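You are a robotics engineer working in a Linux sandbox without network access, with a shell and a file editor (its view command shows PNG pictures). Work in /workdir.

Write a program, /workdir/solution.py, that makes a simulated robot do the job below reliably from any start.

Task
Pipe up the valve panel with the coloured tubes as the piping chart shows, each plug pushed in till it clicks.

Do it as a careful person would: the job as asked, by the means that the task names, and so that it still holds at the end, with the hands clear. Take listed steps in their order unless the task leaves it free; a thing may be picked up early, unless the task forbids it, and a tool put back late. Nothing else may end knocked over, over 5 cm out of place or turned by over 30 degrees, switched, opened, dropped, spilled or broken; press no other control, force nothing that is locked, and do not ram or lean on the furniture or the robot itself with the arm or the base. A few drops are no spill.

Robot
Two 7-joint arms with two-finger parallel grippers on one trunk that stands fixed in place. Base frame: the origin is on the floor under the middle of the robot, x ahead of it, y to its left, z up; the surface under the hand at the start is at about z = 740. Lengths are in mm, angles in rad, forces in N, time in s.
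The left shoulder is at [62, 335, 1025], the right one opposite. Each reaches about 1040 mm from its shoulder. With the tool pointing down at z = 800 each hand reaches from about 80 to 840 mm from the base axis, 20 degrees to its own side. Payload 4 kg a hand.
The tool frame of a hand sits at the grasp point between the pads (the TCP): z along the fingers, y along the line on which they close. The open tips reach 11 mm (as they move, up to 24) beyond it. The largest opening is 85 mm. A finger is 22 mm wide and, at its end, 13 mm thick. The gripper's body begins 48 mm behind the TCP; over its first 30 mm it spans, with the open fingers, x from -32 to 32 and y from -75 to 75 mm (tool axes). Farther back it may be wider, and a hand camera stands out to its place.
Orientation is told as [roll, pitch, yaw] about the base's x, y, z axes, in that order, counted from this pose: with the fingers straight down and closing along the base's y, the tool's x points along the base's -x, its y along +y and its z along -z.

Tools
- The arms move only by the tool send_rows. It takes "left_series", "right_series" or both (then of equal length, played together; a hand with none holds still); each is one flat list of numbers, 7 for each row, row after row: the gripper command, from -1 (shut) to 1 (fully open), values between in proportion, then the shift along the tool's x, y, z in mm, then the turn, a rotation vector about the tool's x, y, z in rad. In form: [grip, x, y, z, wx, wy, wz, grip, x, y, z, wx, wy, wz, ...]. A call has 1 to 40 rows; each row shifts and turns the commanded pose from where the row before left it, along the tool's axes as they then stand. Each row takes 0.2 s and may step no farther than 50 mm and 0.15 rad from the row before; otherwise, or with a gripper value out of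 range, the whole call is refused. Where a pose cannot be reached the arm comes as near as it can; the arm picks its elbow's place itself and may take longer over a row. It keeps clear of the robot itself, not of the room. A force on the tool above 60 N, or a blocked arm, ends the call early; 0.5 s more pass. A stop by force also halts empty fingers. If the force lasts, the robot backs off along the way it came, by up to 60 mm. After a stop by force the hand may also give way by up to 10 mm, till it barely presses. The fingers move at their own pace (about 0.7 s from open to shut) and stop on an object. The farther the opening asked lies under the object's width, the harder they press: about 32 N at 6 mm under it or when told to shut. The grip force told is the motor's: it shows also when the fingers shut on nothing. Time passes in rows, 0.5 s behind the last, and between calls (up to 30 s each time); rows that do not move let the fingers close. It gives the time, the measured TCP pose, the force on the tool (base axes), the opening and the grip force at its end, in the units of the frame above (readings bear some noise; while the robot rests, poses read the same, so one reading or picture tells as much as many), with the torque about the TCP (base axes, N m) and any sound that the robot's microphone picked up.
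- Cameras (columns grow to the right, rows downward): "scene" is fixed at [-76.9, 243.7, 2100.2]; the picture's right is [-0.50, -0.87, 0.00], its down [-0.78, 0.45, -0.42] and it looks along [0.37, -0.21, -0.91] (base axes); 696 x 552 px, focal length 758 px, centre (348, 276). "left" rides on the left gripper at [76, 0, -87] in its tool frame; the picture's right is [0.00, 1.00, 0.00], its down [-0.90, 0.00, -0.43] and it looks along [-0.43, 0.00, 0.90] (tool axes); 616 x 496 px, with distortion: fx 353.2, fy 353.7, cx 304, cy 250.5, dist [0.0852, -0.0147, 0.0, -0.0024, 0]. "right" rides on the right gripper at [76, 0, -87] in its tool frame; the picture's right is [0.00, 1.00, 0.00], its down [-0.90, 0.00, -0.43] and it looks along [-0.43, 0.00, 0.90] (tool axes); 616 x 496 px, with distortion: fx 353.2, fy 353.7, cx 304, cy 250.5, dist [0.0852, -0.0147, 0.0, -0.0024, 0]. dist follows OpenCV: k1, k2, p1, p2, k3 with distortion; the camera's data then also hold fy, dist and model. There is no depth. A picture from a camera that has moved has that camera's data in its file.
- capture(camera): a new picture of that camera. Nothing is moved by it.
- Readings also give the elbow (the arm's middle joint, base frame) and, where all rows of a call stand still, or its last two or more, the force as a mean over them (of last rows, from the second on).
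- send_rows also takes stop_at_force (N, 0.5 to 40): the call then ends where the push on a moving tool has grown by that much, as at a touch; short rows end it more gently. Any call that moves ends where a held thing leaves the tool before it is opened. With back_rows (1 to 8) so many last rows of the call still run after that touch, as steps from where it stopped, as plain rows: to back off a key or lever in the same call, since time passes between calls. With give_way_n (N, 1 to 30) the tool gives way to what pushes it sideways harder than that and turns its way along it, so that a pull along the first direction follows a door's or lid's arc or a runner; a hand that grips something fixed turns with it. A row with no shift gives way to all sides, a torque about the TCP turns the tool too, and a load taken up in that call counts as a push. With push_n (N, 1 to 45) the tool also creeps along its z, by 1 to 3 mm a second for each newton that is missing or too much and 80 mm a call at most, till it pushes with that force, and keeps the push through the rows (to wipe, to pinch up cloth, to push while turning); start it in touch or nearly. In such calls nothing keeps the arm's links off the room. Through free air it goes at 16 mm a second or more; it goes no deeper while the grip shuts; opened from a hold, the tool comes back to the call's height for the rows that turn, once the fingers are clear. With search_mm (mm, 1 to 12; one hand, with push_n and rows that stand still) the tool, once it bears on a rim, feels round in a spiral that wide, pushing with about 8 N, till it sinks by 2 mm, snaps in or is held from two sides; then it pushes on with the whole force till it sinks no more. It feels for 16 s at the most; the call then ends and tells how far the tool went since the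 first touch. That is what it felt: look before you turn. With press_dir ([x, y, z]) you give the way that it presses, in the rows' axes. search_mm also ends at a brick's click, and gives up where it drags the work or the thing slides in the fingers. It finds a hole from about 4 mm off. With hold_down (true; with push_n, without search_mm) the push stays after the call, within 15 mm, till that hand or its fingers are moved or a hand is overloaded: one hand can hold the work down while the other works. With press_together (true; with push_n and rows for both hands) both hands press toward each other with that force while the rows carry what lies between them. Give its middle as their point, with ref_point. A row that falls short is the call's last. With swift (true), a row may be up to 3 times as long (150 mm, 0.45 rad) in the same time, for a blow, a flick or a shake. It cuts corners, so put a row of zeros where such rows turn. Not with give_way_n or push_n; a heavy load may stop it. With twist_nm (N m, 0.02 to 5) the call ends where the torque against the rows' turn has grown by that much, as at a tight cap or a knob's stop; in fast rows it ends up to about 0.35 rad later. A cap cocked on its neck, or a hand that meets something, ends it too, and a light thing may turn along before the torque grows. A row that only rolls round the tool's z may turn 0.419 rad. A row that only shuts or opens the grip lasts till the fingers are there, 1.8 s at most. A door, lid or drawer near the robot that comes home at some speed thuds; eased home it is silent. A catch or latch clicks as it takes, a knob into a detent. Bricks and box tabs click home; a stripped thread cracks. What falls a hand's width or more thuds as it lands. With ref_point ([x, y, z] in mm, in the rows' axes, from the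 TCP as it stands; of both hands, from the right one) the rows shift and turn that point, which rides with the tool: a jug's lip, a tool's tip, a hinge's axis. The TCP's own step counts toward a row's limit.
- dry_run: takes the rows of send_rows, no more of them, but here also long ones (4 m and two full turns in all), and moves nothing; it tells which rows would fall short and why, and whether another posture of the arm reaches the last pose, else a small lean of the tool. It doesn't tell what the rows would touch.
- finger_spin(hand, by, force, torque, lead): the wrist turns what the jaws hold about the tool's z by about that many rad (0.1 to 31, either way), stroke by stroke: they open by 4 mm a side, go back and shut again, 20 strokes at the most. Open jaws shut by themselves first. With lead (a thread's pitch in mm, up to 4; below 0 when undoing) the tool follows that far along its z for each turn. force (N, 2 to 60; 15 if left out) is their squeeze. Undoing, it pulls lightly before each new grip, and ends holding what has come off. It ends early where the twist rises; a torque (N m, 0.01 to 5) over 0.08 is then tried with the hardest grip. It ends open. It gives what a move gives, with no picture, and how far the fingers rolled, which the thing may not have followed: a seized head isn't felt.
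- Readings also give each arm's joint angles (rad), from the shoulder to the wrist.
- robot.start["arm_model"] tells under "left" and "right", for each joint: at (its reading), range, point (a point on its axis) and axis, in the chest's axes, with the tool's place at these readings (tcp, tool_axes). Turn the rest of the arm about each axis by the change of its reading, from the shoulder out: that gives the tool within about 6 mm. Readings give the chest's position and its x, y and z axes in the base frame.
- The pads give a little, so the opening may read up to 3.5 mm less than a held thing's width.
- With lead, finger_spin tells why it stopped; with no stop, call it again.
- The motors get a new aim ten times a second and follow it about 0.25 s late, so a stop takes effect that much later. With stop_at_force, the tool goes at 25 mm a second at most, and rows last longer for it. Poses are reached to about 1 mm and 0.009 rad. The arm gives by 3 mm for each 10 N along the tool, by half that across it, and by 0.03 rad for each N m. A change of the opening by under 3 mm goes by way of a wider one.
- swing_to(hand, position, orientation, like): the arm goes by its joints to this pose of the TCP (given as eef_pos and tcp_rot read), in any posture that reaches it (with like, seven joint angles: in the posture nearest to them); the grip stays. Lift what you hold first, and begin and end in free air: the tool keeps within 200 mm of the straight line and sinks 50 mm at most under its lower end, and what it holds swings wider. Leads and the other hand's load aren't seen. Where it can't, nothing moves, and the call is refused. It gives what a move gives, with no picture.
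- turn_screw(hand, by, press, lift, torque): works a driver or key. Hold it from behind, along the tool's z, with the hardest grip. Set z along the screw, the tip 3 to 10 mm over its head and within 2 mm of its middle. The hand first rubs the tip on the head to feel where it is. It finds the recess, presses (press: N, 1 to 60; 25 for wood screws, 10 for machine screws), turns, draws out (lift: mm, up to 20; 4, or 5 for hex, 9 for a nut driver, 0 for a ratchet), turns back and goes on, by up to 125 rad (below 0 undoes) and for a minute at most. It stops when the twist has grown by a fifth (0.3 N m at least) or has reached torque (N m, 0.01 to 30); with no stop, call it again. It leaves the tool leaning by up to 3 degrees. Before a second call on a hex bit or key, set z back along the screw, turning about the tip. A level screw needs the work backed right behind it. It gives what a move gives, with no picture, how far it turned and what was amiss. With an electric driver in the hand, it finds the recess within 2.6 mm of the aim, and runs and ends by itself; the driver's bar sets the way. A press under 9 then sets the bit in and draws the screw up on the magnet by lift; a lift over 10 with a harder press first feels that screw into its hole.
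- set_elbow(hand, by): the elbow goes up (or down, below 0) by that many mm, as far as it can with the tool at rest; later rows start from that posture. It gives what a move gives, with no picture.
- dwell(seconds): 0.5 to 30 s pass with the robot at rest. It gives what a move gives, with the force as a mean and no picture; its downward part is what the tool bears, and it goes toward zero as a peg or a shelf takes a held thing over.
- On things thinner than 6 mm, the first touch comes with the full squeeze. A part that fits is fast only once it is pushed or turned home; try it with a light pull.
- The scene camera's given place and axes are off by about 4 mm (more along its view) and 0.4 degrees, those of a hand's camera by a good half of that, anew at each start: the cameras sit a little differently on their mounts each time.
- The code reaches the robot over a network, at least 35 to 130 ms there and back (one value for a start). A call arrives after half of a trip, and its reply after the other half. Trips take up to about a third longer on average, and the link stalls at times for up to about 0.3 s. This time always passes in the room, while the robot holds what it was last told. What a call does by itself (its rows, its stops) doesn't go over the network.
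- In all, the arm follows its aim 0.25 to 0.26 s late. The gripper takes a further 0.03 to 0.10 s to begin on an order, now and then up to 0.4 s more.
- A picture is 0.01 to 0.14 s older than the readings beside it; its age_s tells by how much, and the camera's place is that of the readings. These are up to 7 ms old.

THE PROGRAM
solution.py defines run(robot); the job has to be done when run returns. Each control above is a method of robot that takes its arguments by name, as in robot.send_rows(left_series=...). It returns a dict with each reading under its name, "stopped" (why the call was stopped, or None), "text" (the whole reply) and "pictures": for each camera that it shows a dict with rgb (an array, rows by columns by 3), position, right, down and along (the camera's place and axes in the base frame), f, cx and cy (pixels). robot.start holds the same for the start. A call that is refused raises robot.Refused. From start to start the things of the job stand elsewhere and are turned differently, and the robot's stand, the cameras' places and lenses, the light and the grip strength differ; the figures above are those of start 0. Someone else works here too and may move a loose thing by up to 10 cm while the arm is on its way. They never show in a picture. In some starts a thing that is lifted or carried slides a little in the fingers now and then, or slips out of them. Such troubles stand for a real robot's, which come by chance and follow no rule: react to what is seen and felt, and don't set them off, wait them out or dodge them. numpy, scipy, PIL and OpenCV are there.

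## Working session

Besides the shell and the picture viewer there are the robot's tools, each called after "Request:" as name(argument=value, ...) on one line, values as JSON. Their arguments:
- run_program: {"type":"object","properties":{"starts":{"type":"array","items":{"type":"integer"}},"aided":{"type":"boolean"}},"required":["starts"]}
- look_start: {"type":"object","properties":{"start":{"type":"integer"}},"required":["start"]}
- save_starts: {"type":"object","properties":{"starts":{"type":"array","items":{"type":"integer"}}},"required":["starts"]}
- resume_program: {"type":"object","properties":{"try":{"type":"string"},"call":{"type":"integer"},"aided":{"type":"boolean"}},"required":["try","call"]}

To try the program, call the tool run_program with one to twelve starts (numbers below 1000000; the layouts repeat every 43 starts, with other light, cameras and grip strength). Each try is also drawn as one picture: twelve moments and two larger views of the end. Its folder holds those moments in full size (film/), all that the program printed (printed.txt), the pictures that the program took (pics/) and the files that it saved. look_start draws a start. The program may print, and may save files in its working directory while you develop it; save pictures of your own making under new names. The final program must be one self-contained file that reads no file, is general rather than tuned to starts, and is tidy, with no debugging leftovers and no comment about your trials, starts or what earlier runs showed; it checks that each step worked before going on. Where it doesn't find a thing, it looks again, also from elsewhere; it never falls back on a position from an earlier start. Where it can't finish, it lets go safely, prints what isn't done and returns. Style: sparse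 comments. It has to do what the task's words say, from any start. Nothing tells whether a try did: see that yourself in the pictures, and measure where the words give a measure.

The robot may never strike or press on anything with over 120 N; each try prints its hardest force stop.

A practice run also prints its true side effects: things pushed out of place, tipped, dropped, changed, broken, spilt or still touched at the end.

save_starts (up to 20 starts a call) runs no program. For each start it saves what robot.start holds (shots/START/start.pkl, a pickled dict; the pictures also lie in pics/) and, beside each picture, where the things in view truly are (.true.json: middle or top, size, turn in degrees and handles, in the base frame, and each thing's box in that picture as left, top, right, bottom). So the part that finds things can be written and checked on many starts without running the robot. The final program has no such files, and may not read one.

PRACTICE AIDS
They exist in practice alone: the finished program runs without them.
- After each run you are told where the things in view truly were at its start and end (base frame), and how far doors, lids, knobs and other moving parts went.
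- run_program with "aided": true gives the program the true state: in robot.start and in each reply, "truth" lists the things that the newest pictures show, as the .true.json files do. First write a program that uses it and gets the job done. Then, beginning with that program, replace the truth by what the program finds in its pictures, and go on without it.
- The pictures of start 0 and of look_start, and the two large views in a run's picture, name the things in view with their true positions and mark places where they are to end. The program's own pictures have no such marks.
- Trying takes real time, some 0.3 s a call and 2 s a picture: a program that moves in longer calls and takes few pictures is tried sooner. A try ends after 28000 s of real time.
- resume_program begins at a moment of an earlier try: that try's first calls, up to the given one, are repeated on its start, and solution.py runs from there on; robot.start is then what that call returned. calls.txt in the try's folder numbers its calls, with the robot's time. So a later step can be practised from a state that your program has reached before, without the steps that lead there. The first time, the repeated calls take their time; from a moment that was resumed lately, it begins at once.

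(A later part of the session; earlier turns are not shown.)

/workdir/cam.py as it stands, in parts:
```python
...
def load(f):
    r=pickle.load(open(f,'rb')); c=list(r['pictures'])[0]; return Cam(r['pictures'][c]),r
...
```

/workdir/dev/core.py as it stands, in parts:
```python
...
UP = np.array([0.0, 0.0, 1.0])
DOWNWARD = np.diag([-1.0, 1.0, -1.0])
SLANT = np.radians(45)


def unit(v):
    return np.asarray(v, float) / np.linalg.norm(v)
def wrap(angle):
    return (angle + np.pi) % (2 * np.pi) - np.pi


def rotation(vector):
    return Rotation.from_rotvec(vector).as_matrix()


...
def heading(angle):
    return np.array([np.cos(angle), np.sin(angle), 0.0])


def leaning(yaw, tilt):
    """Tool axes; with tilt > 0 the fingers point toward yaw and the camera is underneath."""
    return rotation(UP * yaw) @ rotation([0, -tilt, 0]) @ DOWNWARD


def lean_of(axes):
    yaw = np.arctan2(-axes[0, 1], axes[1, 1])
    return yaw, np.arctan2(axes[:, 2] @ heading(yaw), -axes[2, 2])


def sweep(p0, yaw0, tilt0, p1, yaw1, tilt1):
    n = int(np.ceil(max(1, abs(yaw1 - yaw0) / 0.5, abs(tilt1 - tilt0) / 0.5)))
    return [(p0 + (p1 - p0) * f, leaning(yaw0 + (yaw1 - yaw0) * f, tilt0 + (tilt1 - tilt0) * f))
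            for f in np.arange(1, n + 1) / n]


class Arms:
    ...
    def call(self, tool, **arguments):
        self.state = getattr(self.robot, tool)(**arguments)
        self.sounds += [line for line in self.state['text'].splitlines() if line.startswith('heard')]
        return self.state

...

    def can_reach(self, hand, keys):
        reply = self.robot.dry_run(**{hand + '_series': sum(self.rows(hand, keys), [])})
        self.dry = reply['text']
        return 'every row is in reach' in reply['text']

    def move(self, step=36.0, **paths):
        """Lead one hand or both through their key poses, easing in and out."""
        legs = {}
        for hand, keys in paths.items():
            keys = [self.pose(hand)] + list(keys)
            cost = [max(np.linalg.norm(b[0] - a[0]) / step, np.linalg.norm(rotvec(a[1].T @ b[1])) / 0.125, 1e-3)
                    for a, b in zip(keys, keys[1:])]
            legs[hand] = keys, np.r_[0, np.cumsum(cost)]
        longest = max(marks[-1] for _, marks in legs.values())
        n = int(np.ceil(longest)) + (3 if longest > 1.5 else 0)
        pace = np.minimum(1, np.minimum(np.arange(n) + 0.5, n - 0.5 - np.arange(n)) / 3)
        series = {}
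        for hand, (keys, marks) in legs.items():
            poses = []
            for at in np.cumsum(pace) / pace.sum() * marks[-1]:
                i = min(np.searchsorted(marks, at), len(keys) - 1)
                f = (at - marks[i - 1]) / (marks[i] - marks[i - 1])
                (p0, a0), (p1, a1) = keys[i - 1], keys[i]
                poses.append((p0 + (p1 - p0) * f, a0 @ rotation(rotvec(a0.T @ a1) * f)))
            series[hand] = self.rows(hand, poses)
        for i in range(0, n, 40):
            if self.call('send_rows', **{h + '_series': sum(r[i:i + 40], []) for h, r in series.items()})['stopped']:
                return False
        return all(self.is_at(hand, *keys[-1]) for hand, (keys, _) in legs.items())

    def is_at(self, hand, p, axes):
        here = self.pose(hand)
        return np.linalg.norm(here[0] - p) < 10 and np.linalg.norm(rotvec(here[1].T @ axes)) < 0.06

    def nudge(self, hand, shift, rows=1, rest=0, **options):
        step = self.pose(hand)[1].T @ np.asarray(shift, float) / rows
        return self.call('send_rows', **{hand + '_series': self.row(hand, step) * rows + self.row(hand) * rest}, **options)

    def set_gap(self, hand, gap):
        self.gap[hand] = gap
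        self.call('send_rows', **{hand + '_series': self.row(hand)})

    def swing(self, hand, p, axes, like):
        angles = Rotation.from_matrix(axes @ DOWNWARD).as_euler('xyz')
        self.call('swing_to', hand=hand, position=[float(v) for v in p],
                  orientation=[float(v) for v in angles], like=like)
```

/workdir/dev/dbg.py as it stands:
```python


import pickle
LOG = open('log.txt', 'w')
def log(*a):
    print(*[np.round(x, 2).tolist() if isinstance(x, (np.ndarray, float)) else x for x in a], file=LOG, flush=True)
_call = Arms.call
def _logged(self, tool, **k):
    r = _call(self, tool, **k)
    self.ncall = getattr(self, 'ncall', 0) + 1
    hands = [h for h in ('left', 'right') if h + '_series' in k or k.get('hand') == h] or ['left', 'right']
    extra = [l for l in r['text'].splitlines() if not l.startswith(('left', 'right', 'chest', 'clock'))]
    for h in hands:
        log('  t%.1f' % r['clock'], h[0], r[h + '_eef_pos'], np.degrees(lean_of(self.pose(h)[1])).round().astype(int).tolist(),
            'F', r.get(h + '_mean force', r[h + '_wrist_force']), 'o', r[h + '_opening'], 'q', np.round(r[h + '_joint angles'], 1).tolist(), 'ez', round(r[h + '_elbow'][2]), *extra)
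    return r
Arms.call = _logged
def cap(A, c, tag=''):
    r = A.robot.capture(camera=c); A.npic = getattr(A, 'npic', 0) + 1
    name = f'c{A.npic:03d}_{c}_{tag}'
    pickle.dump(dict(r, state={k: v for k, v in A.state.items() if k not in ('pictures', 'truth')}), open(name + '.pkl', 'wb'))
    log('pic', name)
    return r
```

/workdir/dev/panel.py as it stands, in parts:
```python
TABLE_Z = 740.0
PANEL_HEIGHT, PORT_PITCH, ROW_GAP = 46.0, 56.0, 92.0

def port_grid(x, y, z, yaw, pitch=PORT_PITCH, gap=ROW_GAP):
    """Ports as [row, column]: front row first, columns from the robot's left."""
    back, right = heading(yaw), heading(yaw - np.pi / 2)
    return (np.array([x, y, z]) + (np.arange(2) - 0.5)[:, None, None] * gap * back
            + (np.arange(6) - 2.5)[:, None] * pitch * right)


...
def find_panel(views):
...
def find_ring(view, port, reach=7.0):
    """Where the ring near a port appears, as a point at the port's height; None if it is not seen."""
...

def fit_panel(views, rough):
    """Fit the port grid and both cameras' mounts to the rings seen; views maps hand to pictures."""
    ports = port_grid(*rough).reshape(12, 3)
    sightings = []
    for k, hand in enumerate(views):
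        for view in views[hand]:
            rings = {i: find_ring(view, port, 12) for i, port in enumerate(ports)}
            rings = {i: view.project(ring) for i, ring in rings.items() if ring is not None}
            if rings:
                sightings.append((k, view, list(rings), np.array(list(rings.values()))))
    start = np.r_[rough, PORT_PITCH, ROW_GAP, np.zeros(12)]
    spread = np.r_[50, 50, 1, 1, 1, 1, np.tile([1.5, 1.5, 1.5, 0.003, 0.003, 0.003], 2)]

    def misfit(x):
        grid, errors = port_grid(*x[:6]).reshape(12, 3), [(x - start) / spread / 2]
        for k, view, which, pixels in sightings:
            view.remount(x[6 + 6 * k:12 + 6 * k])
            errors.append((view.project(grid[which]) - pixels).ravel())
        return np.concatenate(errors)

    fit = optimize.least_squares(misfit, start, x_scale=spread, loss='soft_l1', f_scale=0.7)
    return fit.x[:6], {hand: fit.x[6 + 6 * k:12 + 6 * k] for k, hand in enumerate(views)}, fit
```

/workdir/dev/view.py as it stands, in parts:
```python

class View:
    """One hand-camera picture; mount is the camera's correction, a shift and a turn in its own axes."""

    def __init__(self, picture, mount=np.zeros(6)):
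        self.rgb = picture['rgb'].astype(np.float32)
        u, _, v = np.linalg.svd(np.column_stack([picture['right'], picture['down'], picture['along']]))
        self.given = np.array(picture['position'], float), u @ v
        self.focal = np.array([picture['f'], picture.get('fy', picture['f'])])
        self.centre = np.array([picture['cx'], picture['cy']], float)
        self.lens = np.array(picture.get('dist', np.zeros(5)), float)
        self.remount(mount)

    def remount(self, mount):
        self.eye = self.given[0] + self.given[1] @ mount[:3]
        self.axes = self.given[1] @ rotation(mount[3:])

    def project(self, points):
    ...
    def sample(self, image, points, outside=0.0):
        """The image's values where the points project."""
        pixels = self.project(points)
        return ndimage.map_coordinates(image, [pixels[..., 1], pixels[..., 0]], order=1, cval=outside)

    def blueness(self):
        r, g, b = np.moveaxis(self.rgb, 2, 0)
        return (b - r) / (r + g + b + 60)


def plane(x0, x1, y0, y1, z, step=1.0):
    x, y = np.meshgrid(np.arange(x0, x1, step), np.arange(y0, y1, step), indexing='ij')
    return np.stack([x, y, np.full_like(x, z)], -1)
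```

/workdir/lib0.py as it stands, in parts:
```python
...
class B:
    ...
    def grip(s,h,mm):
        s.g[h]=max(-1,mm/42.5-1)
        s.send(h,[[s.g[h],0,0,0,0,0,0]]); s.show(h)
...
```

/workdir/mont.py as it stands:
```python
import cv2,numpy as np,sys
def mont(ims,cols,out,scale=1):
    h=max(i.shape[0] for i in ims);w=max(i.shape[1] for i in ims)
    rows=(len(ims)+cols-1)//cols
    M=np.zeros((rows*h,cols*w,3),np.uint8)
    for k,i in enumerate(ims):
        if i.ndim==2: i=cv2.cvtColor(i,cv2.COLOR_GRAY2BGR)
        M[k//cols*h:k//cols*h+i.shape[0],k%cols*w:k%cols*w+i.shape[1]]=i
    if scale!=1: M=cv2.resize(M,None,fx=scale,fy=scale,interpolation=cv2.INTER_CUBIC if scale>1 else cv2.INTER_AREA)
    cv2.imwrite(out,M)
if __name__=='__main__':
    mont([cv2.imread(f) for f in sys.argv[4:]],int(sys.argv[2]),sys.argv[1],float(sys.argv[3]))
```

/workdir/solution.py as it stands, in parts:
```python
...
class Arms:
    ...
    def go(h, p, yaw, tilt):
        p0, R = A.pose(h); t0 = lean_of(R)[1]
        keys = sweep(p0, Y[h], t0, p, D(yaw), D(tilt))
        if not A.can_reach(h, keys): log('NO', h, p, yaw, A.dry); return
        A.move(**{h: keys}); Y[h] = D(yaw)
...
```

View /workdir/v/a.png

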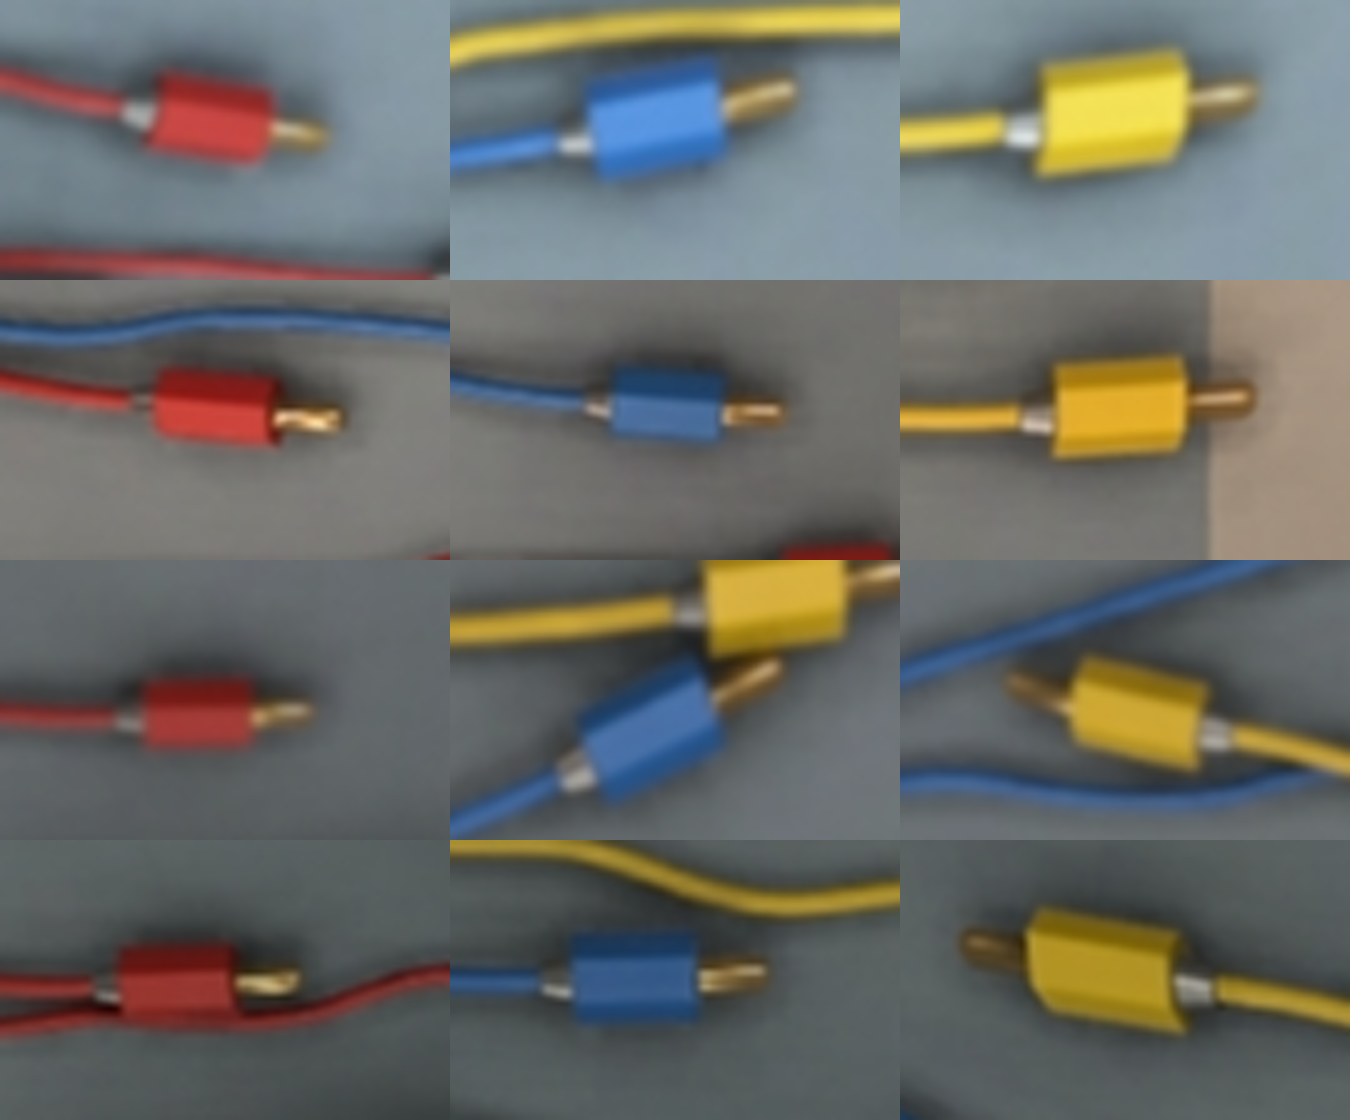

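```bash
cd /workdir && python3 - <<'E'
s=open('dev/view.py').read()
s=s.replace('''    def __init__(self, picture, mount=np.zeros(6)):
        self.rgb = picture['rgb'].astype(np.float32)
''','''    def __init__(self, picture, mount=np.zeros(6), white=np.ones(3)):
        self.rgb = (picture['rgb'] / white).astype(np.float32)
''')
s=s.replace('''    def blueness(self):''','''    def rays(self, pixels):
        x = cv2.undistortPoints(((pixels - self.centre) / self.focal).reshape(-1, 1, 2), np.eye(3), self.lens)[:, 0]
        d = np.c_[x, np.ones(len(x))] @ self.axes.T
        return d / np.linalg.norm(d, axis=1)[:, None]

    def likeness(self, colour):
        """Per pixel, from 0 to 1, how well it matches a tube colour or the pins' brass."""
        r, g, b = np.moveaxis(self.rgb, 2, 0)
        value, low, high = {
            'red': lambda: ((r - np.maximum(g, b)) / (r + 20), 0.22, 0.42),
            'blue': lambda: (np.minimum(b - r, 2.5 * (b - g)) / (b + 20), 0.33, 0.48),
            'yellow': lambda: (np.minimum(g - b, 2 * (r - b)) / (r + 20), 0.2, 0.42),
            'brass': lambda: (np.minimum(r - b, 1.6 * (g - b)) / (r + 20), 0.16, 0.34),
        }[colour]()
        return np.clip((value - low) / (high - low), 0, 1)

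    def blueness(self):''')
open('dev/view.py','w').write(s)
s=open('dev/panel.py').read()
s=s[:s.index('def fit_panel')].replace(', pitch=PORT_PITCH, gap=ROW_GAP','').replace('* gap *','* ROW_GAP *').replace('* pitch *','* PORT_PITCH *')+'''def fit_panel(views, rough):
    """Fit the port grid and both cameras' mounts to the rings seen; views maps hand to pictures."""
    ports = port_grid(*rough).reshape(12, 3)
    sightings = []
    for k, hand in enumerate(views):
        for view in views[hand]:
            rings = {i: find_ring(view, port, 12) for i, port in enumerate(ports)}
            rings = {i: view.project(ring) for i, ring in rings.items() if ring is not None}
            if rings:
                sightings.append((k, view, list(rings), np.array(list(rings.values()))))
    start = np.r_[rough, np.zeros(12)]
    spread = np.r_[50, 50, 0.5, 1, np.tile([2, 2, 2, 0.004, 0.004, 0.004], 2)]

    def misfit(x):
        grid, errors = port_grid(*x[:4]).reshape(12, 3), [(x - start) / spread]
        for k, view, which, pixels in sightings:
            view.remount(x[4 + 6 * k:10 + 6 * k])
            errors.append(np.arcsinh(view.project(grid[which]) - pixels).ravel())
        return np.concatenate(errors)

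    fit = optimize.least_squares(misfit, start, x_scale=spread)
    return fit.x[:4], {hand: fit.x[4 + 6 * k:10 + 6 * k] for k, hand in enumerate(views)}, fit


def white_of(views, ports):
    """A camera's colour cast, from the grey front block between the ports."""
    between = (ports[0, 1:] + ports[0, :-1]) / 2
    greys = np.vstack([np.stack([v.sample(v.rgb[..., k], between) for k in range(3)], -1) for v in views])
    grey = np.median(greys[greys.sum(1) > 0.6 * greys.sum(1).max()], 0)
    return grey / grey.mean()
'''
open('dev/panel.py','w').write(s)
E
cat > dev/plugs.py <<'E'


# A plug along its axis, from its middle toward the pin's tip.
BODY_BACK, BODY_FRONT, PIN_TIP = -14.5, 7.5, 20.5
BODY_RADIUS, PIN_RADIUS = 7.1, 3.0
LYING_Z = TABLE_Z + 6.5
COLOURS = ('red', 'blue', 'yellow')


class TableMap:
    """The tubes' colours as they lie on the table, merged from some views."""

    def __init__(self, views, x0, x1, y0, y1):
        self.grid = plane(x0, x1, y0, y1, LYING_Z)
        rating = []
        for view in views:
            sight = np.ones(view.rgb.shape[:2], np.float32)
            sight[FINGER_ROW:] = 0.01
            down = (view.eye[2] - LYING_Z) / np.linalg.norm(self.grid - view.eye, axis=2)
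            rating.append(view.sample(cv2.erode(sight, np.ones((9, 9)), borderValue=0), self.grid) * down)
        self.known = np.max(rating, 0) > 0.1
        choice = np.argmax(rating, 0)
        self.layers = {c: np.choose(choice, [v.sample(v.likeness(c), self.grid) for v in views]) for c in COLOURS + ('brass',)}

    def at(self, layer, middle, yaw, along, across):
        """Values on a patch laid out from plugs' middles, along and across their axes."""
        s, w = (v.ravel() for v in np.meshgrid(along, across))
        c, n = np.cos(yaw)[..., None], np.sin(yaw)[..., None]
        x = (middle[..., 0] - self.grid[0, 0, 0])[..., None] + s * c - w * n
        y = (middle[..., 1] - self.grid[0, 0, 1])[..., None] + s * n + w * c
        return ndimage.map_coordinates(layer, [x, y], order=1)

    def plugs(self, colour):
        """(middle, yaw of the pin, score) of each lying plug of this colour."""
        paint, brass = self.layers[colour], self.layers['brass']
        thick = ndimage.gaussian_filter(paint, 4)
        peaks = (thick == ndimage.maximum_filter(thick, 7)) & (thick > 0.6)
        yaw = np.radians(np.arange(0, 360, 4.0))[:, None]
        found = []
        for peak in self.grid[peaks][np.argsort(-thick[peaks])][:40]:
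            near = peak + plane(-4, 5, -4, 5, 0, 1.0).reshape(-1, 3)
            middle = near + 3.5 * np.stack([np.cos(yaw), np.sin(yaw), 0 * yaw], -1)

            def mean(layer, along, across):
                return self.at(layer, middle, yaw, along, across).mean(-1)

            body = mean(paint, np.linspace(-13, 6, 6), [-5.5, -2, 2, 5.5])
            score = (body - 0.4 * mean(paint, np.linspace(-13, 6, 4), [-9.5, 9.5])
                     - 0.4 * mean(paint, [-17, 10.5], [-6.5, 6.5]) - 0.3 * mean(paint, [-18.5, -17], [-1, 1])
                     + 0.4 * mean(brass, [10, 13, 16, 18], [-1, 1]) + 0.3 * mean(paint, [-23, -26, -29, -32], [0])
                     - 0.15 * mean(paint, [25, 29, 33], [0]))
            i, j = np.unravel_index(score.argmax(), score.shape)
            if score[i, j] > 0.85 and body[i, j] > 0.7:
                found.append((middle[i, j], yaw[i, 0], score[i, j]))
        found.sort(key=lambda plug: -plug[2])
        return [a for i, a in enumerate(found) if all(np.linalg.norm(a[0] - b[0]) > 12 for b in found[:i])]


class PlugSight:
    """The pixels of one view around a plug, to be matched with its outline."""

    def __init__(self, view, colour, middle, axis, margin, hidden=None):
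        ends = view.project(middle + np.outer([BODY_BACK, PIN_TIP], axis))
        self.pixel = np.linalg.norm(middle - view.eye) / view.focal[0]
        reach = (BODY_RADIUS + margin) / self.pixel
        low = np.maximum(ends.min(0) - reach, 0).astype(int)
        high = np.minimum(ends.max(0) + reach, view.rgb.shape[1::-1]).astype(int)
        stride = 2 if self.pixel < 0.4 else 1
        pixels = np.mgrid[low[0]:max(high[0], low[0]):stride, low[1]:max(high[1], low[1]):stride].reshape(2, -1).T
        self.eye, self.rays = view.eye, view.rays(pixels) if len(pixels) else np.zeros((0, 3))
        keep = np.ones(len(pixels), bool) if hidden is None else ~hidden(self.eye, self.rays)
        self.rays, (u, v) = self.rays[keep], pixels[keep].T
        self.paint = view.likeness(colour)[v, u]
        self.brass = cv2.morphologyEx(view.likeness('brass'), cv2.MORPH_CLOSE, np.ones((3, 3)))[v, u]

    def outline(self, middle, axis, blur):
        normal = np.cross(self.rays, axis)
        cos = np.maximum(np.linalg.norm(normal, axis=1), 0.05)
        sin, offset = self.rays @ axis, self.eye - middle
        across = abs(normal @ offset) / cos
        along = (offset @ axis - sin * (self.rays @ offset)) / cos ** 2
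        cap = np.sqrt(np.maximum(BODY_RADIUS ** 2 - across ** 2, 0)) * abs(sin)
        body = np.minimum(BODY_RADIUS - across, np.minimum(along - BODY_BACK, BODY_FRONT - along) * cos + cap)
        pin = PIN_RADIUS - np.hypot(across, (along - np.clip(along, BODY_FRONT, PIN_TIP - PIN_RADIUS)) * cos)
        return [0.5 + 0.5 * np.tanh(d / max(blur, self.pixel)) for d in (body, pin)]

    def misfit(self, middle, axis, blur):
        body, pin = self.outline(middle, axis, blur)
        return np.r_[(self.paint - body) * (1 - pin), (self.brass - pin) * (1 - body)]

    def match(self, middle, axis):
        """Shares of the body's and the pin's outline that show the right colour."""
        body, pin = self.outline(middle, axis, 0)
        return [seen @ share / (share.sum() + 5) for seen, share in ((self.paint, body * (1 - pin)), (self.brass, pin * (1 - body)))]


def fit_plug(sights, place, spread):
    """Fit place(x) -> (middle, axis) to the sights; spread is how far each x is expected to stray from 0."""
    x = np.zeros(len(spread))
    for blur in (2.5, 1.2, 0.5):
        x = optimize.least_squares(lambda x: np.concatenate([s.misfit(*place(x), blur) for s in sights] + [x / spread]),
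                                   x, x_scale=spread, diff_step=None, max_nfev=25, ftol=1e-4).x
    return place(x)
E
sed -i 's/^class View:/FINGER_ROW = 275\n\n\nclass View:/' dev/view.py
cat > t5.py <<'E'
import pickle,time,sys,glob
for f in('core','view','panel','plugs'): exec(open(f'dev/{f}.py').read())
np.set_printoptions(precision=1,suppress=True,linewidth=190)
from mont import mont
ims=[]
for run,s in [('012',s) for s in(1,2,3,4,5,6,7,8,9,11,13)]+[('014',s) for s in (2,4,6,8,11,13)]:
    R={h:[pickle.load(open(f,'rb')) for f in sorted(glob.glob(f'runs/{run}_start{s}/c*_{h}_[sr].pkl'))] for h in('left','right')}
    V={h:[View(r['pictures'][h]) for r in R[h]] for h in R}
    p,m,fit=fit_panel(V,find_panel(V['left'][:2])); G=port_grid(*p); w=white_of(V['left'],G)
    use=(0,3,4) if run=='012' else (2,3)
    W=[View(R['left'][i]['pictures']['left'],m['left'],w) for i in use]
    T={(t['name'],)+tuple(t['centre']) for r in R['left']+R['right'] for t in r['truth'] if 'plug' in t['name']}
    t0=time.time(); M=TableMap(W,200,700,-400,420); out=[]; im=np.stack([M.layers['blue'],M.layers['yellow'],np.maximum(M.layers['red'],M.layers['brass']*.6)],-1)*200+40*M.known[...,None]; im=im.astype(np.uint8).copy()
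    for c in COLOURS:
        P=M.plugs(c); TT=np.array([t[1:] for t in T if c in t[0]])
        out.append([(int(round(min(np.linalg.norm((TT-q)[:,:2],axis=1)))),round(float(sc),1)) for q,y,sc in P])
        for q,y,sc in P:
            a=(q-M.grid[0,0])[1::-1]; b=a+30*heading(y)[1::-1]; cv2.arrowedLine(im,tuple(map(int,a)),tuple(map(int,b)),(255,255,255),1,tipLength=.3)
    print(run,s,*out,round(time.time()-t0,1)); ims.append(im[::-1,::-1])
mont(ims[:16],4,'v/a.png',.6)
E
python3 t5.py
```

```text
012 1 [(3, 1.7), (181, 1.7), (110, 1.6), (4, 1.5)] [(2, 1.6), (2, 1.6), (5, 1.6), (4, 1.5)] [(4, 1.7), (3, 1.7), (4, 1.7), (2, 1.7)] 1.4
012 2 [(3, 1.6), (142, 1.6), (4, 1.6), (155, 1.5)] [(3, 1.6), (2, 1.6), (2, 1.5), (6, 1.4)] [(5, 1.7), (3, 1.7), (1, 1.7), (2, 1.6)] 1.4
012 3 [(5, 1.7), (197, 1.6), (6, 1.5), (102, 1.4)] [(4, 1.6), (4, 1.6), (5, 1.6), (4, 1.5)] [(4, 1.7), (4, 1.7), (4, 1.7), (5, 1.7)] 1.3
012 4 [(67, 1.7), (4, 1.6), (2, 1.6), (74, 1.6)] [(3, 1.6), (4, 1.6), (4, 1.5), (3, 1.5)] [(4, 1.7), (3, 1.7)] 1.2
012 5 [(5, 1.7), (159, 1.6), (143, 1.6), (3, 1.6)] [(3, 1.6), (5, 1.6), (4, 1.6), (5, 1.6)] [(5, 1.7), (5, 1.7), (4, 1.7), (4, 1.7)] 1.3
012 6 [(1, 1.7), (58, 1.6), (4, 1.5), (43, 1.5)] [(3, 1.5), (2, 1.4), (3, 1.4), (1, 1.3)] [(2, 1.7), (3, 1.7), (1, 1.6), (1, 1.6)] 1.6
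012 7 [(133, 1.7), (3, 1.6), (6, 1.5), (169, 1.5)] [(4, 1.7), (3, 1.6), (5, 1.6), (4, 1.4)] [(4, 1.7), (5, 1.7), (6, 1.6), (4, 1.6)] 1.4
012 8 [(154, 1.6), (134, 1.6), (4, 1.6), (3, 1.3)] [(3, 1.7), (2, 1.7), (3, 1.6), (4, 1.6)] [(3, 1.7), (2, 1.7), (1, 1.7)] 1.4
012 9 [(2, 1.7), (163, 1.7), (128, 1.7), (2, 1.5)] [(2, 1.7), (2, 1.6), (2, 1.6), (2, 1.6)] [(1, 1.7), (1, 1.7), (2, 1.7), (1, 1.6)] 1.3
012 11 [(123, 1.6), (1, 1.6), (121, 1.6), (3, 1.5)] [(2, 1.6), (2, 1.6), (1, 1.4), (1, 1.4)] [(2, 1.7), (1, 1.7), (1, 1.6), (1, 1.6)] 1.4
012 13 [(118, 1.7), (3, 1.6), (135, 1.6), (2, 1.6)] [(3, 1.7), (1, 1.6), (2, 1.6), (1, 1.5)] [(1, 1.7), (1, 1.7), (1, 1.4)] 1.4
014 2 [(148, 1.7), (157, 1.7), (1, 1.7), (2, 1.6)] [(3, 1.6), (1, 1.6), (1, 1.5), (3, 1.5)] [(3, 1.7), (1, 1.7), (1, 1.6), (2, 1.6)] 1.1
014 4 [(72, 1.7), (1, 1.6), (2, 1.6), (75, 1.6)] [(1, 1.5), (2, 1.4), (3, 1.4), (3, 1.4)] [(1, 1.6), (3, 1.6)] 0.9
014 6 [(2, 1.6), (2, 1.6), (46, 1.6), (60, 1.6)] [(1, 1.5), (3, 1.5), (1, 1.4), (1, 1.4)] [(1, 1.6), (1, 1.6), (2, 1.6), (2, 1.6)] 1.1
014 8 [(2, 1.7), (156, 1.6), (131, 1.6), (3, 1.4)] [(1, 1.6), (1, 1.6), (2, 1.5)] [(1, 1.7), (1, 1.6), (1, 1.6), (2, 1.3)] 0.9
014 11 [(124, 1.7), (1, 1.7), (122, 1.7), (3, 1.6)] [(1, 1.6), (1, 1.6), (2, 1.5), (2, 1.5)] [(1, 1.6), (3, 1.6), (2, 1.6), (2, 1.6)] 0.9
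014 13 [(135, 1.7), (116, 1.6), (2, 1.6), (4, 1.6)] [(2, 1.6), (1, 1.6), (2, 1.6), (3, 1.5)] [(1, 1.6), (1, 1.6), (3, 1.1)] 1.0
```

View /workdir/v/a.png

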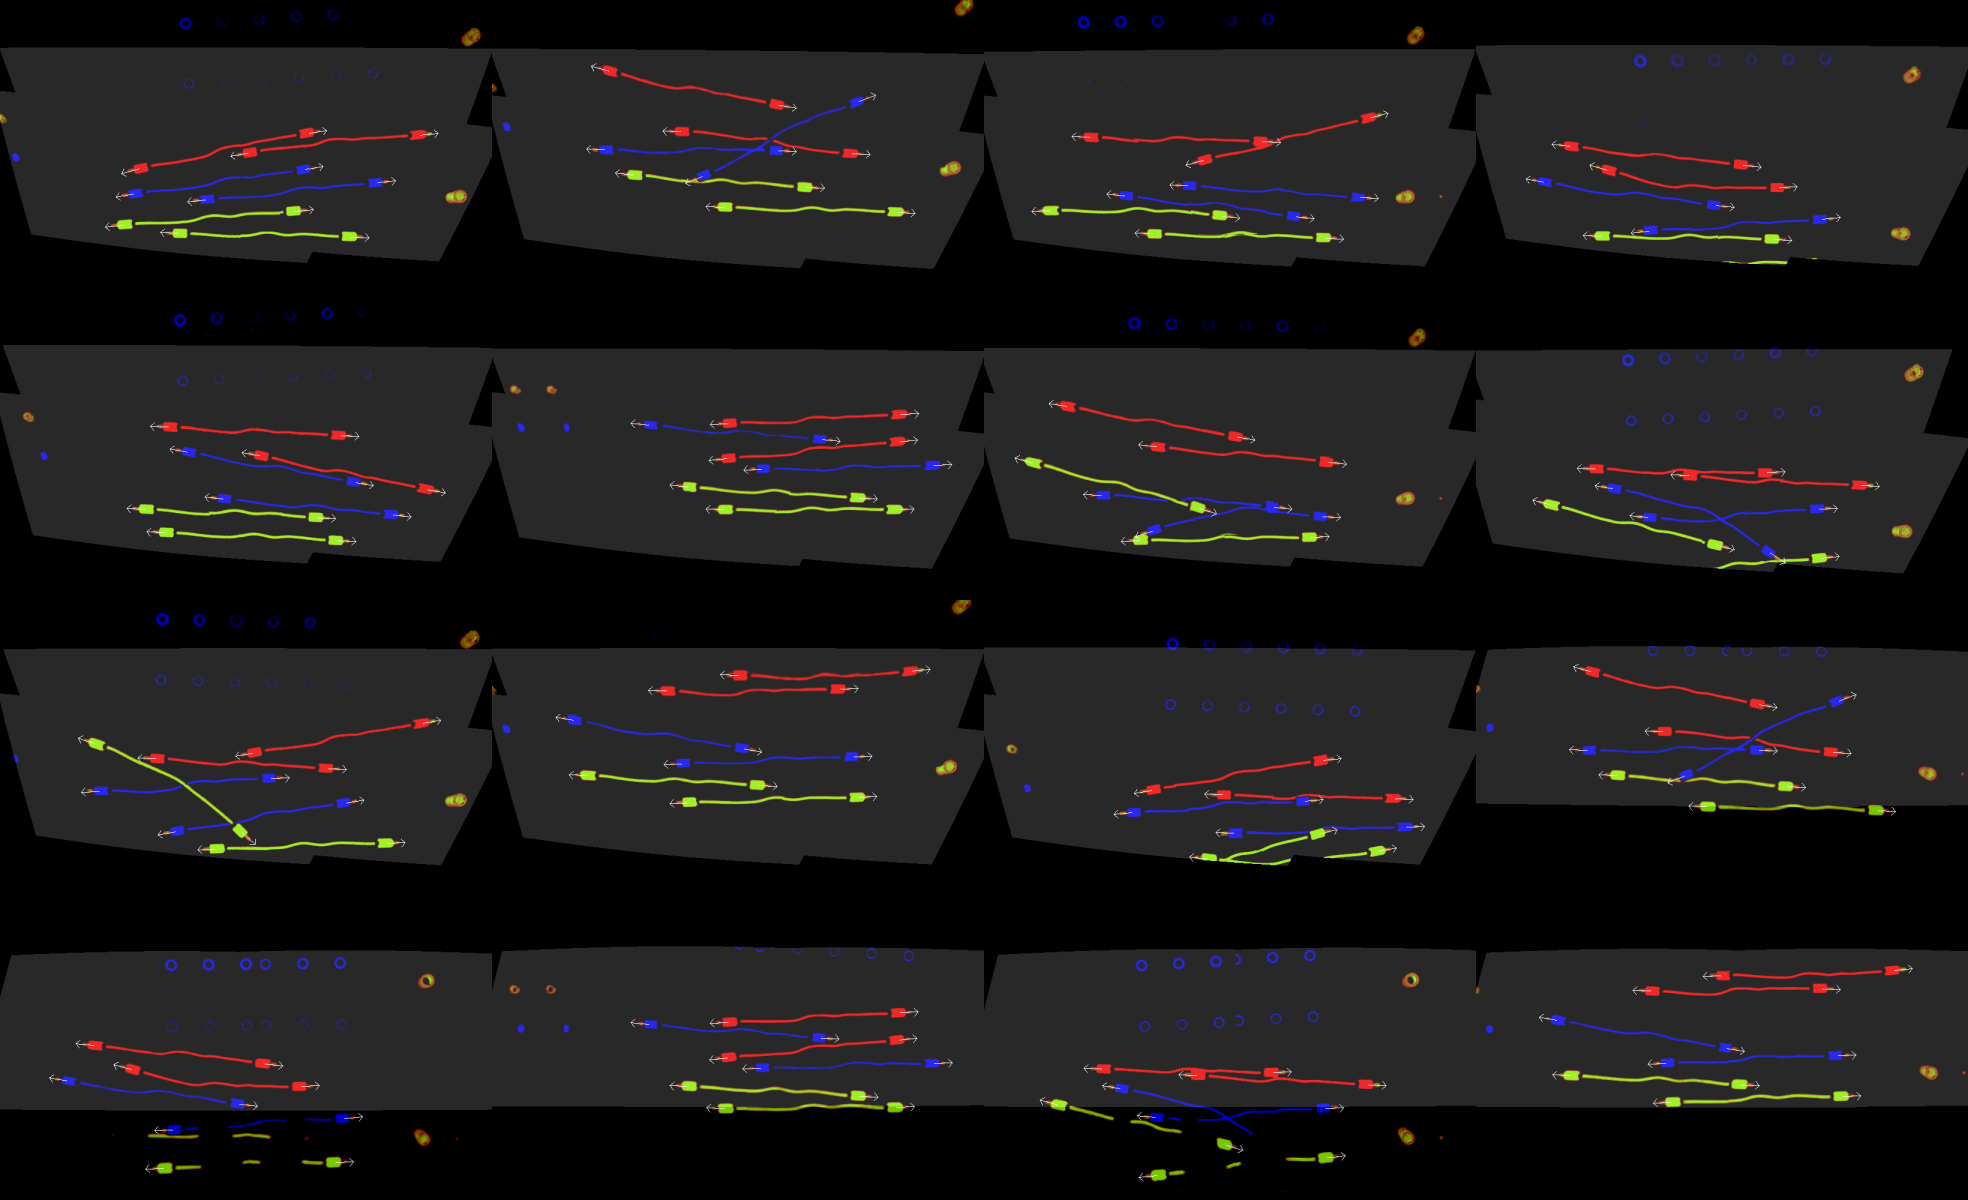

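```bash
cd /workdir && python3 - <<'E'
s=open('dev/core.py').read()
s=s.replace('''def lean_of(axes):
    yaw = np.arctan2(-axes[0, 1], axes[1, 1])
    return yaw, np.arctan2(axes[:, 2] @ heading(yaw), -axes[2, 2])


def sweep(p0, yaw0, tilt0, p1, yaw1, tilt1):
    n = int(np.ceil(max(1, abs(yaw1 - yaw0) / 0.5, abs(tilt1 - tilt0) / 0.5)))
    return [(p0 + (p1 - p0) * f, leaning(yaw0 + (yaw1 - yaw0) * f, tilt0 + (tilt1 - tilt0) * f))
            for f in np.arange(1, n + 1) / n]
''','''def lean_of(axes, hand):
    """Yaw and tilt of tool axes, the yaw counted within the span that the hand's wrist can turn through."""
    yaw = np.arctan2(-axes[0, 1], axes[1, 1])
    return MID_YAW[hand] + wrap(yaw - MID_YAW[hand]), np.arctan2(axes[:, 2] @ heading(yaw), -axes[2, 2])


def sweep(hand, poses):
    """Key poses that lead from the first pose through the others, turning the way the wrist allows."""
    keys = []
    for (p0, axes0), (p1, axes1) in zip(poses, poses[1:]):
        a, b = np.array(lean_of(axes0, hand)), np.array(lean_of(axes1, hand))
        n = int(np.ceil(max(1, abs(b - a).max() / 0.5)))
        keys += [(p0 + (p1 - p0) * i / n, leaning(*(a + (b - a) * i / n))) for i in range(1, n)] + [(p1, axes1)]
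    return keys


def aligned(axes, pin, direction):
    """The tool axes turned as little as possible so that pin (tool frame) points along direction."""
    now = axes @ pin
    hinge = np.cross(now, direction)
    return rotation(hinge / max(np.linalg.norm(hinge), 1e-9) * np.arccos(np.clip(now @ direction, -1, 1))) @ axes
''')
s=s.replace("SLANT = np.radians(45)\n","SLANT = np.radians(45)\nMID_YAW = {'left': np.radians(-205), 'right': np.radians(-120)}\nOTHER = {'left': 'right', 'right': 'left'}\n")
s=s.replace('''    def can_reach(self, hand, keys):
        reply''','''    def can_reach(self, hand, poses):
        keys = sweep(hand, [self.pose(hand)] + poses)
        reply''')
s=s.replace('''            keys = [self.pose(hand)] + list(keys)
''','''            keys = [self.pose(hand)] + sweep(hand, [self.pose(hand)] + keys)
''')
s=s.replace('''    def is_at(''','''    def go(self, hand, *poses, step=36.0):
        return self.can_reach(hand, list(poses)) and self.move(step, **{hand: list(poses)})

    def is_at(''')
open('dev/core.py','w').write(s)
s=open('dev/dbg.py').read()
s=s.replace("lean_of(self.pose(h)[1])","lean_of(self.pose(h)[1], h)")
s=s[:s.index('def cap')]+'''_reach = Arms.can_reach
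def _lreach(self, hand, poses):
    ok = _reach(self, hand, poses)
    if not ok: log('  NOREACH', hand, poses[-1][0], self.dry[:150])
    return ok
Arms.can_reach = _lreach
NPIC = [0]
def cap(A, c, tag='', **extra):
    r = A.robot.capture(camera=c); NPIC[0] += 1
    name = f'c{NPIC[0]:03d}_{c}_{tag}'
    pickle.dump(dict(r, state={k: v for k, v in A.state.items() if k not in ('pictures', 'truth')}, **extra), open(name + '.pkl', 'wb'))
    log('pic', name); A.truth = r.get('truth', [])
    return r
def truly(A, p):
    T = [t for t in A.truth if 'plug' in t['name']]
    if not T: return ''
    t = min(T, key=lambda t: np.linalg.norm(t['centre'] - p))
    return 'TRUE %s tilt %s' % (np.round(t['centre'] - p, 1).tolist(), t.get('tilt'))
'''
open('dev/dbg.py','w').write(s)
E
cat > dev/job.py <<'E'


PIN = np.array([np.sin(SLANT), 0.0, np.cos(SLANT)])
PAD_CORNER = np.array([11.0, 0.0, 24.0])
PICK_GRIP = np.array([1.3, 0.0, 27.2])
AIR_GRIP = np.array([5.3, 0.0, 25.0])
OPEN = 26.0
PARK = {'left': (np.array([480.0, 330.0, 1080.0]), leaning(np.radians(-80), SLANT)),
        'right': (np.array([500.0, -330.0, 1080.0]), leaning(np.radians(-40), np.radians(20)))}
POSTURE = {'left': [-0.5, 0.4, 0, 1.8, -0.8, 1.3, -1.0], 'right': [0.3, 0.3, 0, 1.6, 0.3, 1.1, 1.9]}
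CHART = [('yellow', 1), ('yellow', 0), ('blue', 3), ('blue', 2), ('red', 4), ('red', 5)]


def holding(middle, axes, grip):
    """The tool pose at which a plug gripped at grip (tool frame) has its middle at middle."""
    return middle - axes @ grip, axes


def finger_mask(pose, middle):
    """A test for rays that meet a finger of the hand at pose before they get to middle."""
    def hidden(eye, rays):
        origin, d = (eye - pose[0]) @ pose[1], rays @ pose[1] + 1e-9
        hit = np.zeros(len(rays), bool)
        for side in (-1, 1):
            a, b = (([-12, 6.5 * side, -60] - origin) / d, ([12, 23 * side, 25] - origin) / d)
            enter, leave = np.minimum(a, b).max(1), np.maximum(a, b).min(1)
            hit |= (enter < leave) & (enter < rays @ (middle - eye) + 3)
        return hit
    return hidden


def tilted(axis, x):
    return rotation([x[0], x[1], 0]) @ axis


class Job:
    def __init__(self, robot):
        self.robot = robot
        self.arms = Arms(robot)
        self.mount = {hand: np.zeros(6) for hand in OTHER}
        self.white = {hand: np.ones(3) for hand in OTHER}
        self.grip = {}

    def view(self, hand, tag=''):
        picture = cap(self.arms, hand, tag, mount=self.mount[hand], white=self.white[hand], panel=getattr(self, 'panel', None))['pictures'][hand]
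        return View(picture, self.mount[hand], self.white[hand])

    def rest(self, seconds=0.5):
        self.arms.call('dwell', seconds=seconds)

    def spot(self, ahead, left, height):
        """A point measured from the middle of the front row of ports, at the table."""
        middle = self.ports[0].mean(0)
        return np.r_[middle[:2], TABLE_Z + height] + ahead * heading(self.yaw) + left * heading(self.yaw + np.pi / 2)

    def facing(self, yaw, tilt=45):
        return leaning(self.yaw + np.radians(yaw), np.radians(tilt))

    def unfold(self):
        arms = self.arms
        arms.gap = dict.fromkeys(OTHER, OPEN)
        arms.move(**{h: [(np.r_[arms.pose(h)[0][:2], 1100], arms.pose(h)[1])] for h in OTHER})
        for hand in ('right', 'left'):
            arms.swing(hand, *PARK[hand], POSTURE[hand])

    def survey(self):
        arms, views = self.arms, {hand: [] for hand in OTHER}

        def look(hand, p, axes):
            if arms.go(hand, (p, axes)):
                self.rest()
                views[hand].append(self.view(hand, 's'))

        look('left', np.array([560.0, 0, 1080]), leaning(np.radians(-90), 0))
        rough = find_panel(views['left'])
        self.ports, self.yaw = port_grid(*rough), rough[3]
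        look('left', self.spot(30, 110, 150), self.facing(-80, 30))
        look('left', self.spot(-30, 0, 230), self.facing(-180, -15))
        look('left', self.spot(10, 20, 130), self.facing(-270, -35))
        arms.go('left', (self.spot(-50, 150, 300), self.facing(-200, 0)), PARK['left'])
        look('right', self.spot(20, -30, 200), self.facing(-90, -15))
        look('right', self.spot(-10, -30, 130), self.facing(-170, -35))
        look('right', self.spot(30, 0, 230), self.facing(-10, 0))
        look('right', self.spot(-20, 0, 115), self.facing(-10, 35))
        arms.go('right', (self.spot(-50, -50, 300), self.facing(-20, 30)), PARK['right'])
        self.panel, self.mount, fit = fit_panel(views, rough)
        self.ports, self.yaw = port_grid(*self.panel), self.panel[3]
        self.white = {hand: white_of(views[hand], self.ports) for hand in OTHER}
        log('panel', self.panel, self.mount['left'] * [1, 1, 1, 57, 57, 57], self.mount['right'] * [1, 1, 1, 57, 57, 57], len(fit.fun), np.percentile(abs(fit.fun[16:]), [50, 90, 100]))

    def pick_pose(self, middle, yaw):
        return holding(np.r_[middle[:2], LYING_Z], leaning(yaw + np.pi, -SLANT), PICK_GRIP)

    def crowding(self, table, middle, yaw):
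        paint = np.max([table.layers[c] for c in COLOURS], 0)
        beside = table.at(paint, middle, np.array(yaw), np.arange(-20, 2, 1.5), np.r_[-27:-9:1.5, 10.5:28:1.5]).mean()
        p, axes = self.pick_pose(middle, yaw)
        hull = np.array([[x, side * y, z] for side in (-1, 1) for x in (-12, 12) for y, z in ((27, 24), (29, -5), (46, -28), (54, -45))])
        local = (p + hull @ axes.T - self.spot(0, 0, 0)) @ rotation(UP * self.yaw)
        clash = (local[:, 0] > -36) & (abs(local[:, 1]) < 175) & (local[:, 2] < 50)
        return beside + 10 * clash.any()

    def pick(self, colour):
        arms = self.arms
        arms.go('left', (self.spot(-166, 0, 350), self.facing(-180, 0)))
        self.rest()
        x, y, _ = self.spot(0, 0, 0)
        table = TableMap([self.view('left', 't')], x - 350, x + 20, y - 400, y + 400)
        plugs = [(self.crowding(table, m, yaw), m, yaw) for m, yaw, _ in table.plugs(colour)]
        log('plugs', *[np.r_[c, m[:2], np.degrees(yaw)] for c, m, yaw in plugs])
        for crowd, middle, yaw in sorted(plugs, key=lambda plug: plug[0]):
            p, axes = self.pick_pose(middle, yaw)
            above = p + 70 * UP - 45 * heading(yaw)
            path = [(above + 90 * UP, axes), (above, axes)]
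            if crowd > 5 or not arms.can_reach('left', path + [(p, axes)]):
                continue
            arms.move(left=path)
            self.rest()
            view = self.view('left', 'p')
            sight = PlugSight(view, colour, middle, heading(yaw), 8)
            middle, axis = fit_plug([sight], lambda x: (middle + [x[0], x[1], 0], heading(yaw + x[2])), np.array([5, 5, 0.2]))
            yaw = np.arctan2(axis[1], axis[0])
            log('close', middle, np.degrees(yaw), np.array(sight.match(middle, axis)), truly(arms, middle))
            p, axes = self.pick_pose(middle, yaw)
            arms.move(left=[(p + 35 * UP, axes), (p + 12 * UP, axes)])
            arms.nudge('left', p - 3 * UP - arms.pose('left')[0], rows=5, stop_at_force=2)
            arms.nudge('left', 0.5 * UP)
            arms.set_gap('left', 0)
            self.grip['left'] = PICK_GRIP
            p = arms.pose('left')[0]
            over = middle - 140 * axis + 230 * UP
            arms.move(left=[(p + 50 * UP, axes), (over, leaning(yaw + np.pi, -0.2))], step=25)
            return True
        return False

    def find_hanging(self, colour, views, around):
        volume = around + np.mgrid[-100:101:4, -100:101:4, -70:71:4].reshape(3, -1).T
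        score = 1
        for view in views:
            size = 4 * view.focal[0] / np.linalg.norm(around - view.eye)
            score = score * view.sample(ndimage.gaussian_filter(view.likeness(colour), size), volume)
        middle = volume[score.argmax()] - 3.5 * UP
        sights = [PlugSight(v, colour, middle, -UP, 12) for v in views]
        middle, axis = fit_plug(sights, lambda x: (middle + x[:3], tilted(-UP, x[3:])), np.array([8, 8, 8, 0.3, 0.3]))
        log('hanging', middle, axis, float(score.max()), np.array([s.match(middle, axis) for s in sights]), truly(self.arms, middle))
        return middle, axis

    def hand_over(self, colour):
        arms = self.arms
        place = self.spot(-100, 60, 0)
        place[0] = max(place[0], 430)
        arms.go('left', holding(place + [0, 50, 250], self.facing(-80), self.grip['left']), step=25)
        facing = self.facing(10)
        arms.gap['right'] = 44
        arms.go('right', (place + [-50, -160, 200], facing), holding(place + [-75, -15, 140], facing, AIR_GRIP))
        for k in range(3):
            self.rest(1)
            views = [self.view(hand, 'h') for hand in OTHER]
            middle, axis = self.find_hanging(colour, views, place + [0, 0, 105])
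        p, axes = holding(middle, aligned(facing, PIN, axis), AIR_GRIP)
        back = heading(lean_of(axes, 'right')[0])
        arms.go('right', (p - 45 * back + 15 * UP, axes))
        self.rest()
        middle, axis = self.find_hanging(colour, [self.view(hand, 'h') for hand in OTHER], middle)
        p, axes = holding(middle, aligned(facing, PIN, axis), AIR_GRIP)
        arms.move(right=[(p - 25 * back, axes), (p, axes)], step=15)
        arms.set_gap('right', 0)
        self.grip['right'] = AIR_GRIP

    def port_axes(self, hand, port):
        if hand == 'left':
            return self.facing(-80)
        return self.facing(np.clip(np.degrees(np.arctan2(port[1] + 335, port[0] - 62)) - 45, -20, 0))

    def watch_pose(self, hand, port):
        axes = self.port_axes(hand, port)
        return holding(port + 110 * UP - 125 * heading(lean_of(axes, hand)[0]) + 30 * axes[:, 1], axes, AIR_GRIP)

    def gauge(self, hand, colour, port):
        """The held plug's middle and axis, measured against the port's ring by both cameras."""
        pose = self.arms.pose(hand)
        middle, axis = pose[0] + pose[1] @ self.grip[hand], pose[1] @ PIN
        sights, shifts = [], []
        for camera in (hand, OTHER[hand]):
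            view = self.view(camera, 'g')
            ring = find_ring(view, port)
            shifts.append(None if ring is None else np.round(port - ring, 1)[:2].tolist())
            if ring is not None:
                view.eye = view.eye + port - ring
            sights.append(PlugSight(view, colour, middle, axis, 8, finger_mask(pose, middle)))
        middle, axis = fit_plug(sights, lambda x: (middle + x[:3], tilted(axis, x[3:])), np.array([4, 4, 4, 0.1, 0.1]))
        log('gauge tip', middle + PIN_TIP * axis - port, 'grip', (middle - pose[0]) @ pose[1], 'axis', axis, shifts, np.array([s.match(middle, axis) for s in sights]), truly(self.arms, middle))
        return middle, axis

    def insert(self, hand, colour, port):
        arms = self.arms
        for k in range(2):
            self.rest()
            middle, axis = self.gauge(hand, colour, port)
            p, axes = arms.pose(hand)
            self.grip[hand] = (middle - p) @ axes
            arms.move(**{hand: [holding(port + (PIN_TIP + 9) * UP, aligned(axes, axis @ axes, -UP), self.grip[hand])]})
        clicks = len(arms.sounds)
        arms.nudge(hand, -9 * UP, rows=2, rest=3)
        for k in range(14):
            force = np.array(arms.state[hand + '_mean force'])
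            p, axes = arms.pose(hand)
            log('   tip', p + axes @ self.grip[hand] - PIN_TIP * UP - port)
            if len(arms.sounds) > clicks or force[2] > 20:
                break
            arms.nudge(hand, np.r_[0.5 * force[:2], -2.5], rest=3)
        log('INSERT', hand, arms.sounds[clicks:])
        arms.nudge(hand, 0.5 * force, rest=2)
        arms.set_gap(hand, OPEN)
        p, axes = arms.pose(hand)
        arms.move(**{hand: [(p - 45 * axes[:, 2], axes)]}, step=15)

    def connect(self, colour, front, rear):
        arms = self.arms
        if not self.pick(colour):
            return
        self.hand_over(colour)
        left, right = self.port_axes('left', rear), self.port_axes('right', front)
        p, axes = arms.pose('right')
        start = p + axes @ self.grip['right']
        high = np.r_[start[:2], TABLE_Z + 230]
        watch = self.watch_pose('right', rear)
        arms.move(step=25, left=[holding(high + rear - front, left, self.grip['left'])], right=[holding(high - 25 * heading(self.yaw), right, self.grip['right'])])
        cap(arms, 'scene', 'x')
        arms.move(step=25, left=[holding(rear + 184 * UP, left, self.grip['left'])], right=[(watch[0] + 74 * UP, watch[1])])
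        arms.move(step=25, left=[holding(rear + (PIN_TIP + 14) * UP, left, self.grip['left'])], right=[watch])
        self.insert('left', colour, rear)
        p, axes = self.watch_pose('left', front)
        arms.move(step=25, left=[(arms.pose('left')[0] + 60 * left[:, 0] * [1, 1, 0] + 30 * UP, axes), (p, axes)])
        arms.move(step=25, right=[holding(front + 80 * UP, right, self.grip['right']), holding(front + (PIN_TIP + 14) * UP, right, self.grip['right'])])
        self.insert('right', colour, front)
        p, axes = arms.pose('right')
        arms.move(right=[(p - 80 * axes[:, 2], axes)])
        self.view('left', 'd'); self.view('right', 'd'); cap(arms, 'scene', 'x')
        arms.move(right=[(np.r_[arms.pose('right')[0][:2], 1030], axes), PARK['right']])
        p, axes = arms.pose('left')
        arms.move(left=[(np.r_[p[:2], 1030], axes)])


def run(robot):
    job = Job(robot)
    job.unfold()
    job.survey()
    for column in sorted(range(6), key=lambda k: -CHART[k][1])[:2]:
        colour, rear = CHART[column]
        log('=== TUBE', column + 1, colour)
        job.connect(colour, job.ports[0, column], job.ports[1, rear])
E
cat > build.sh <<'E'
cd /workdir; cat dev/core.py dev/dbg.py dev/view.py dev/panel.py dev/plugs.py dev/job.py > solution.py; python3 -m py_compile solution.py
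E
sh build.sh
```

```text
(no output)
```

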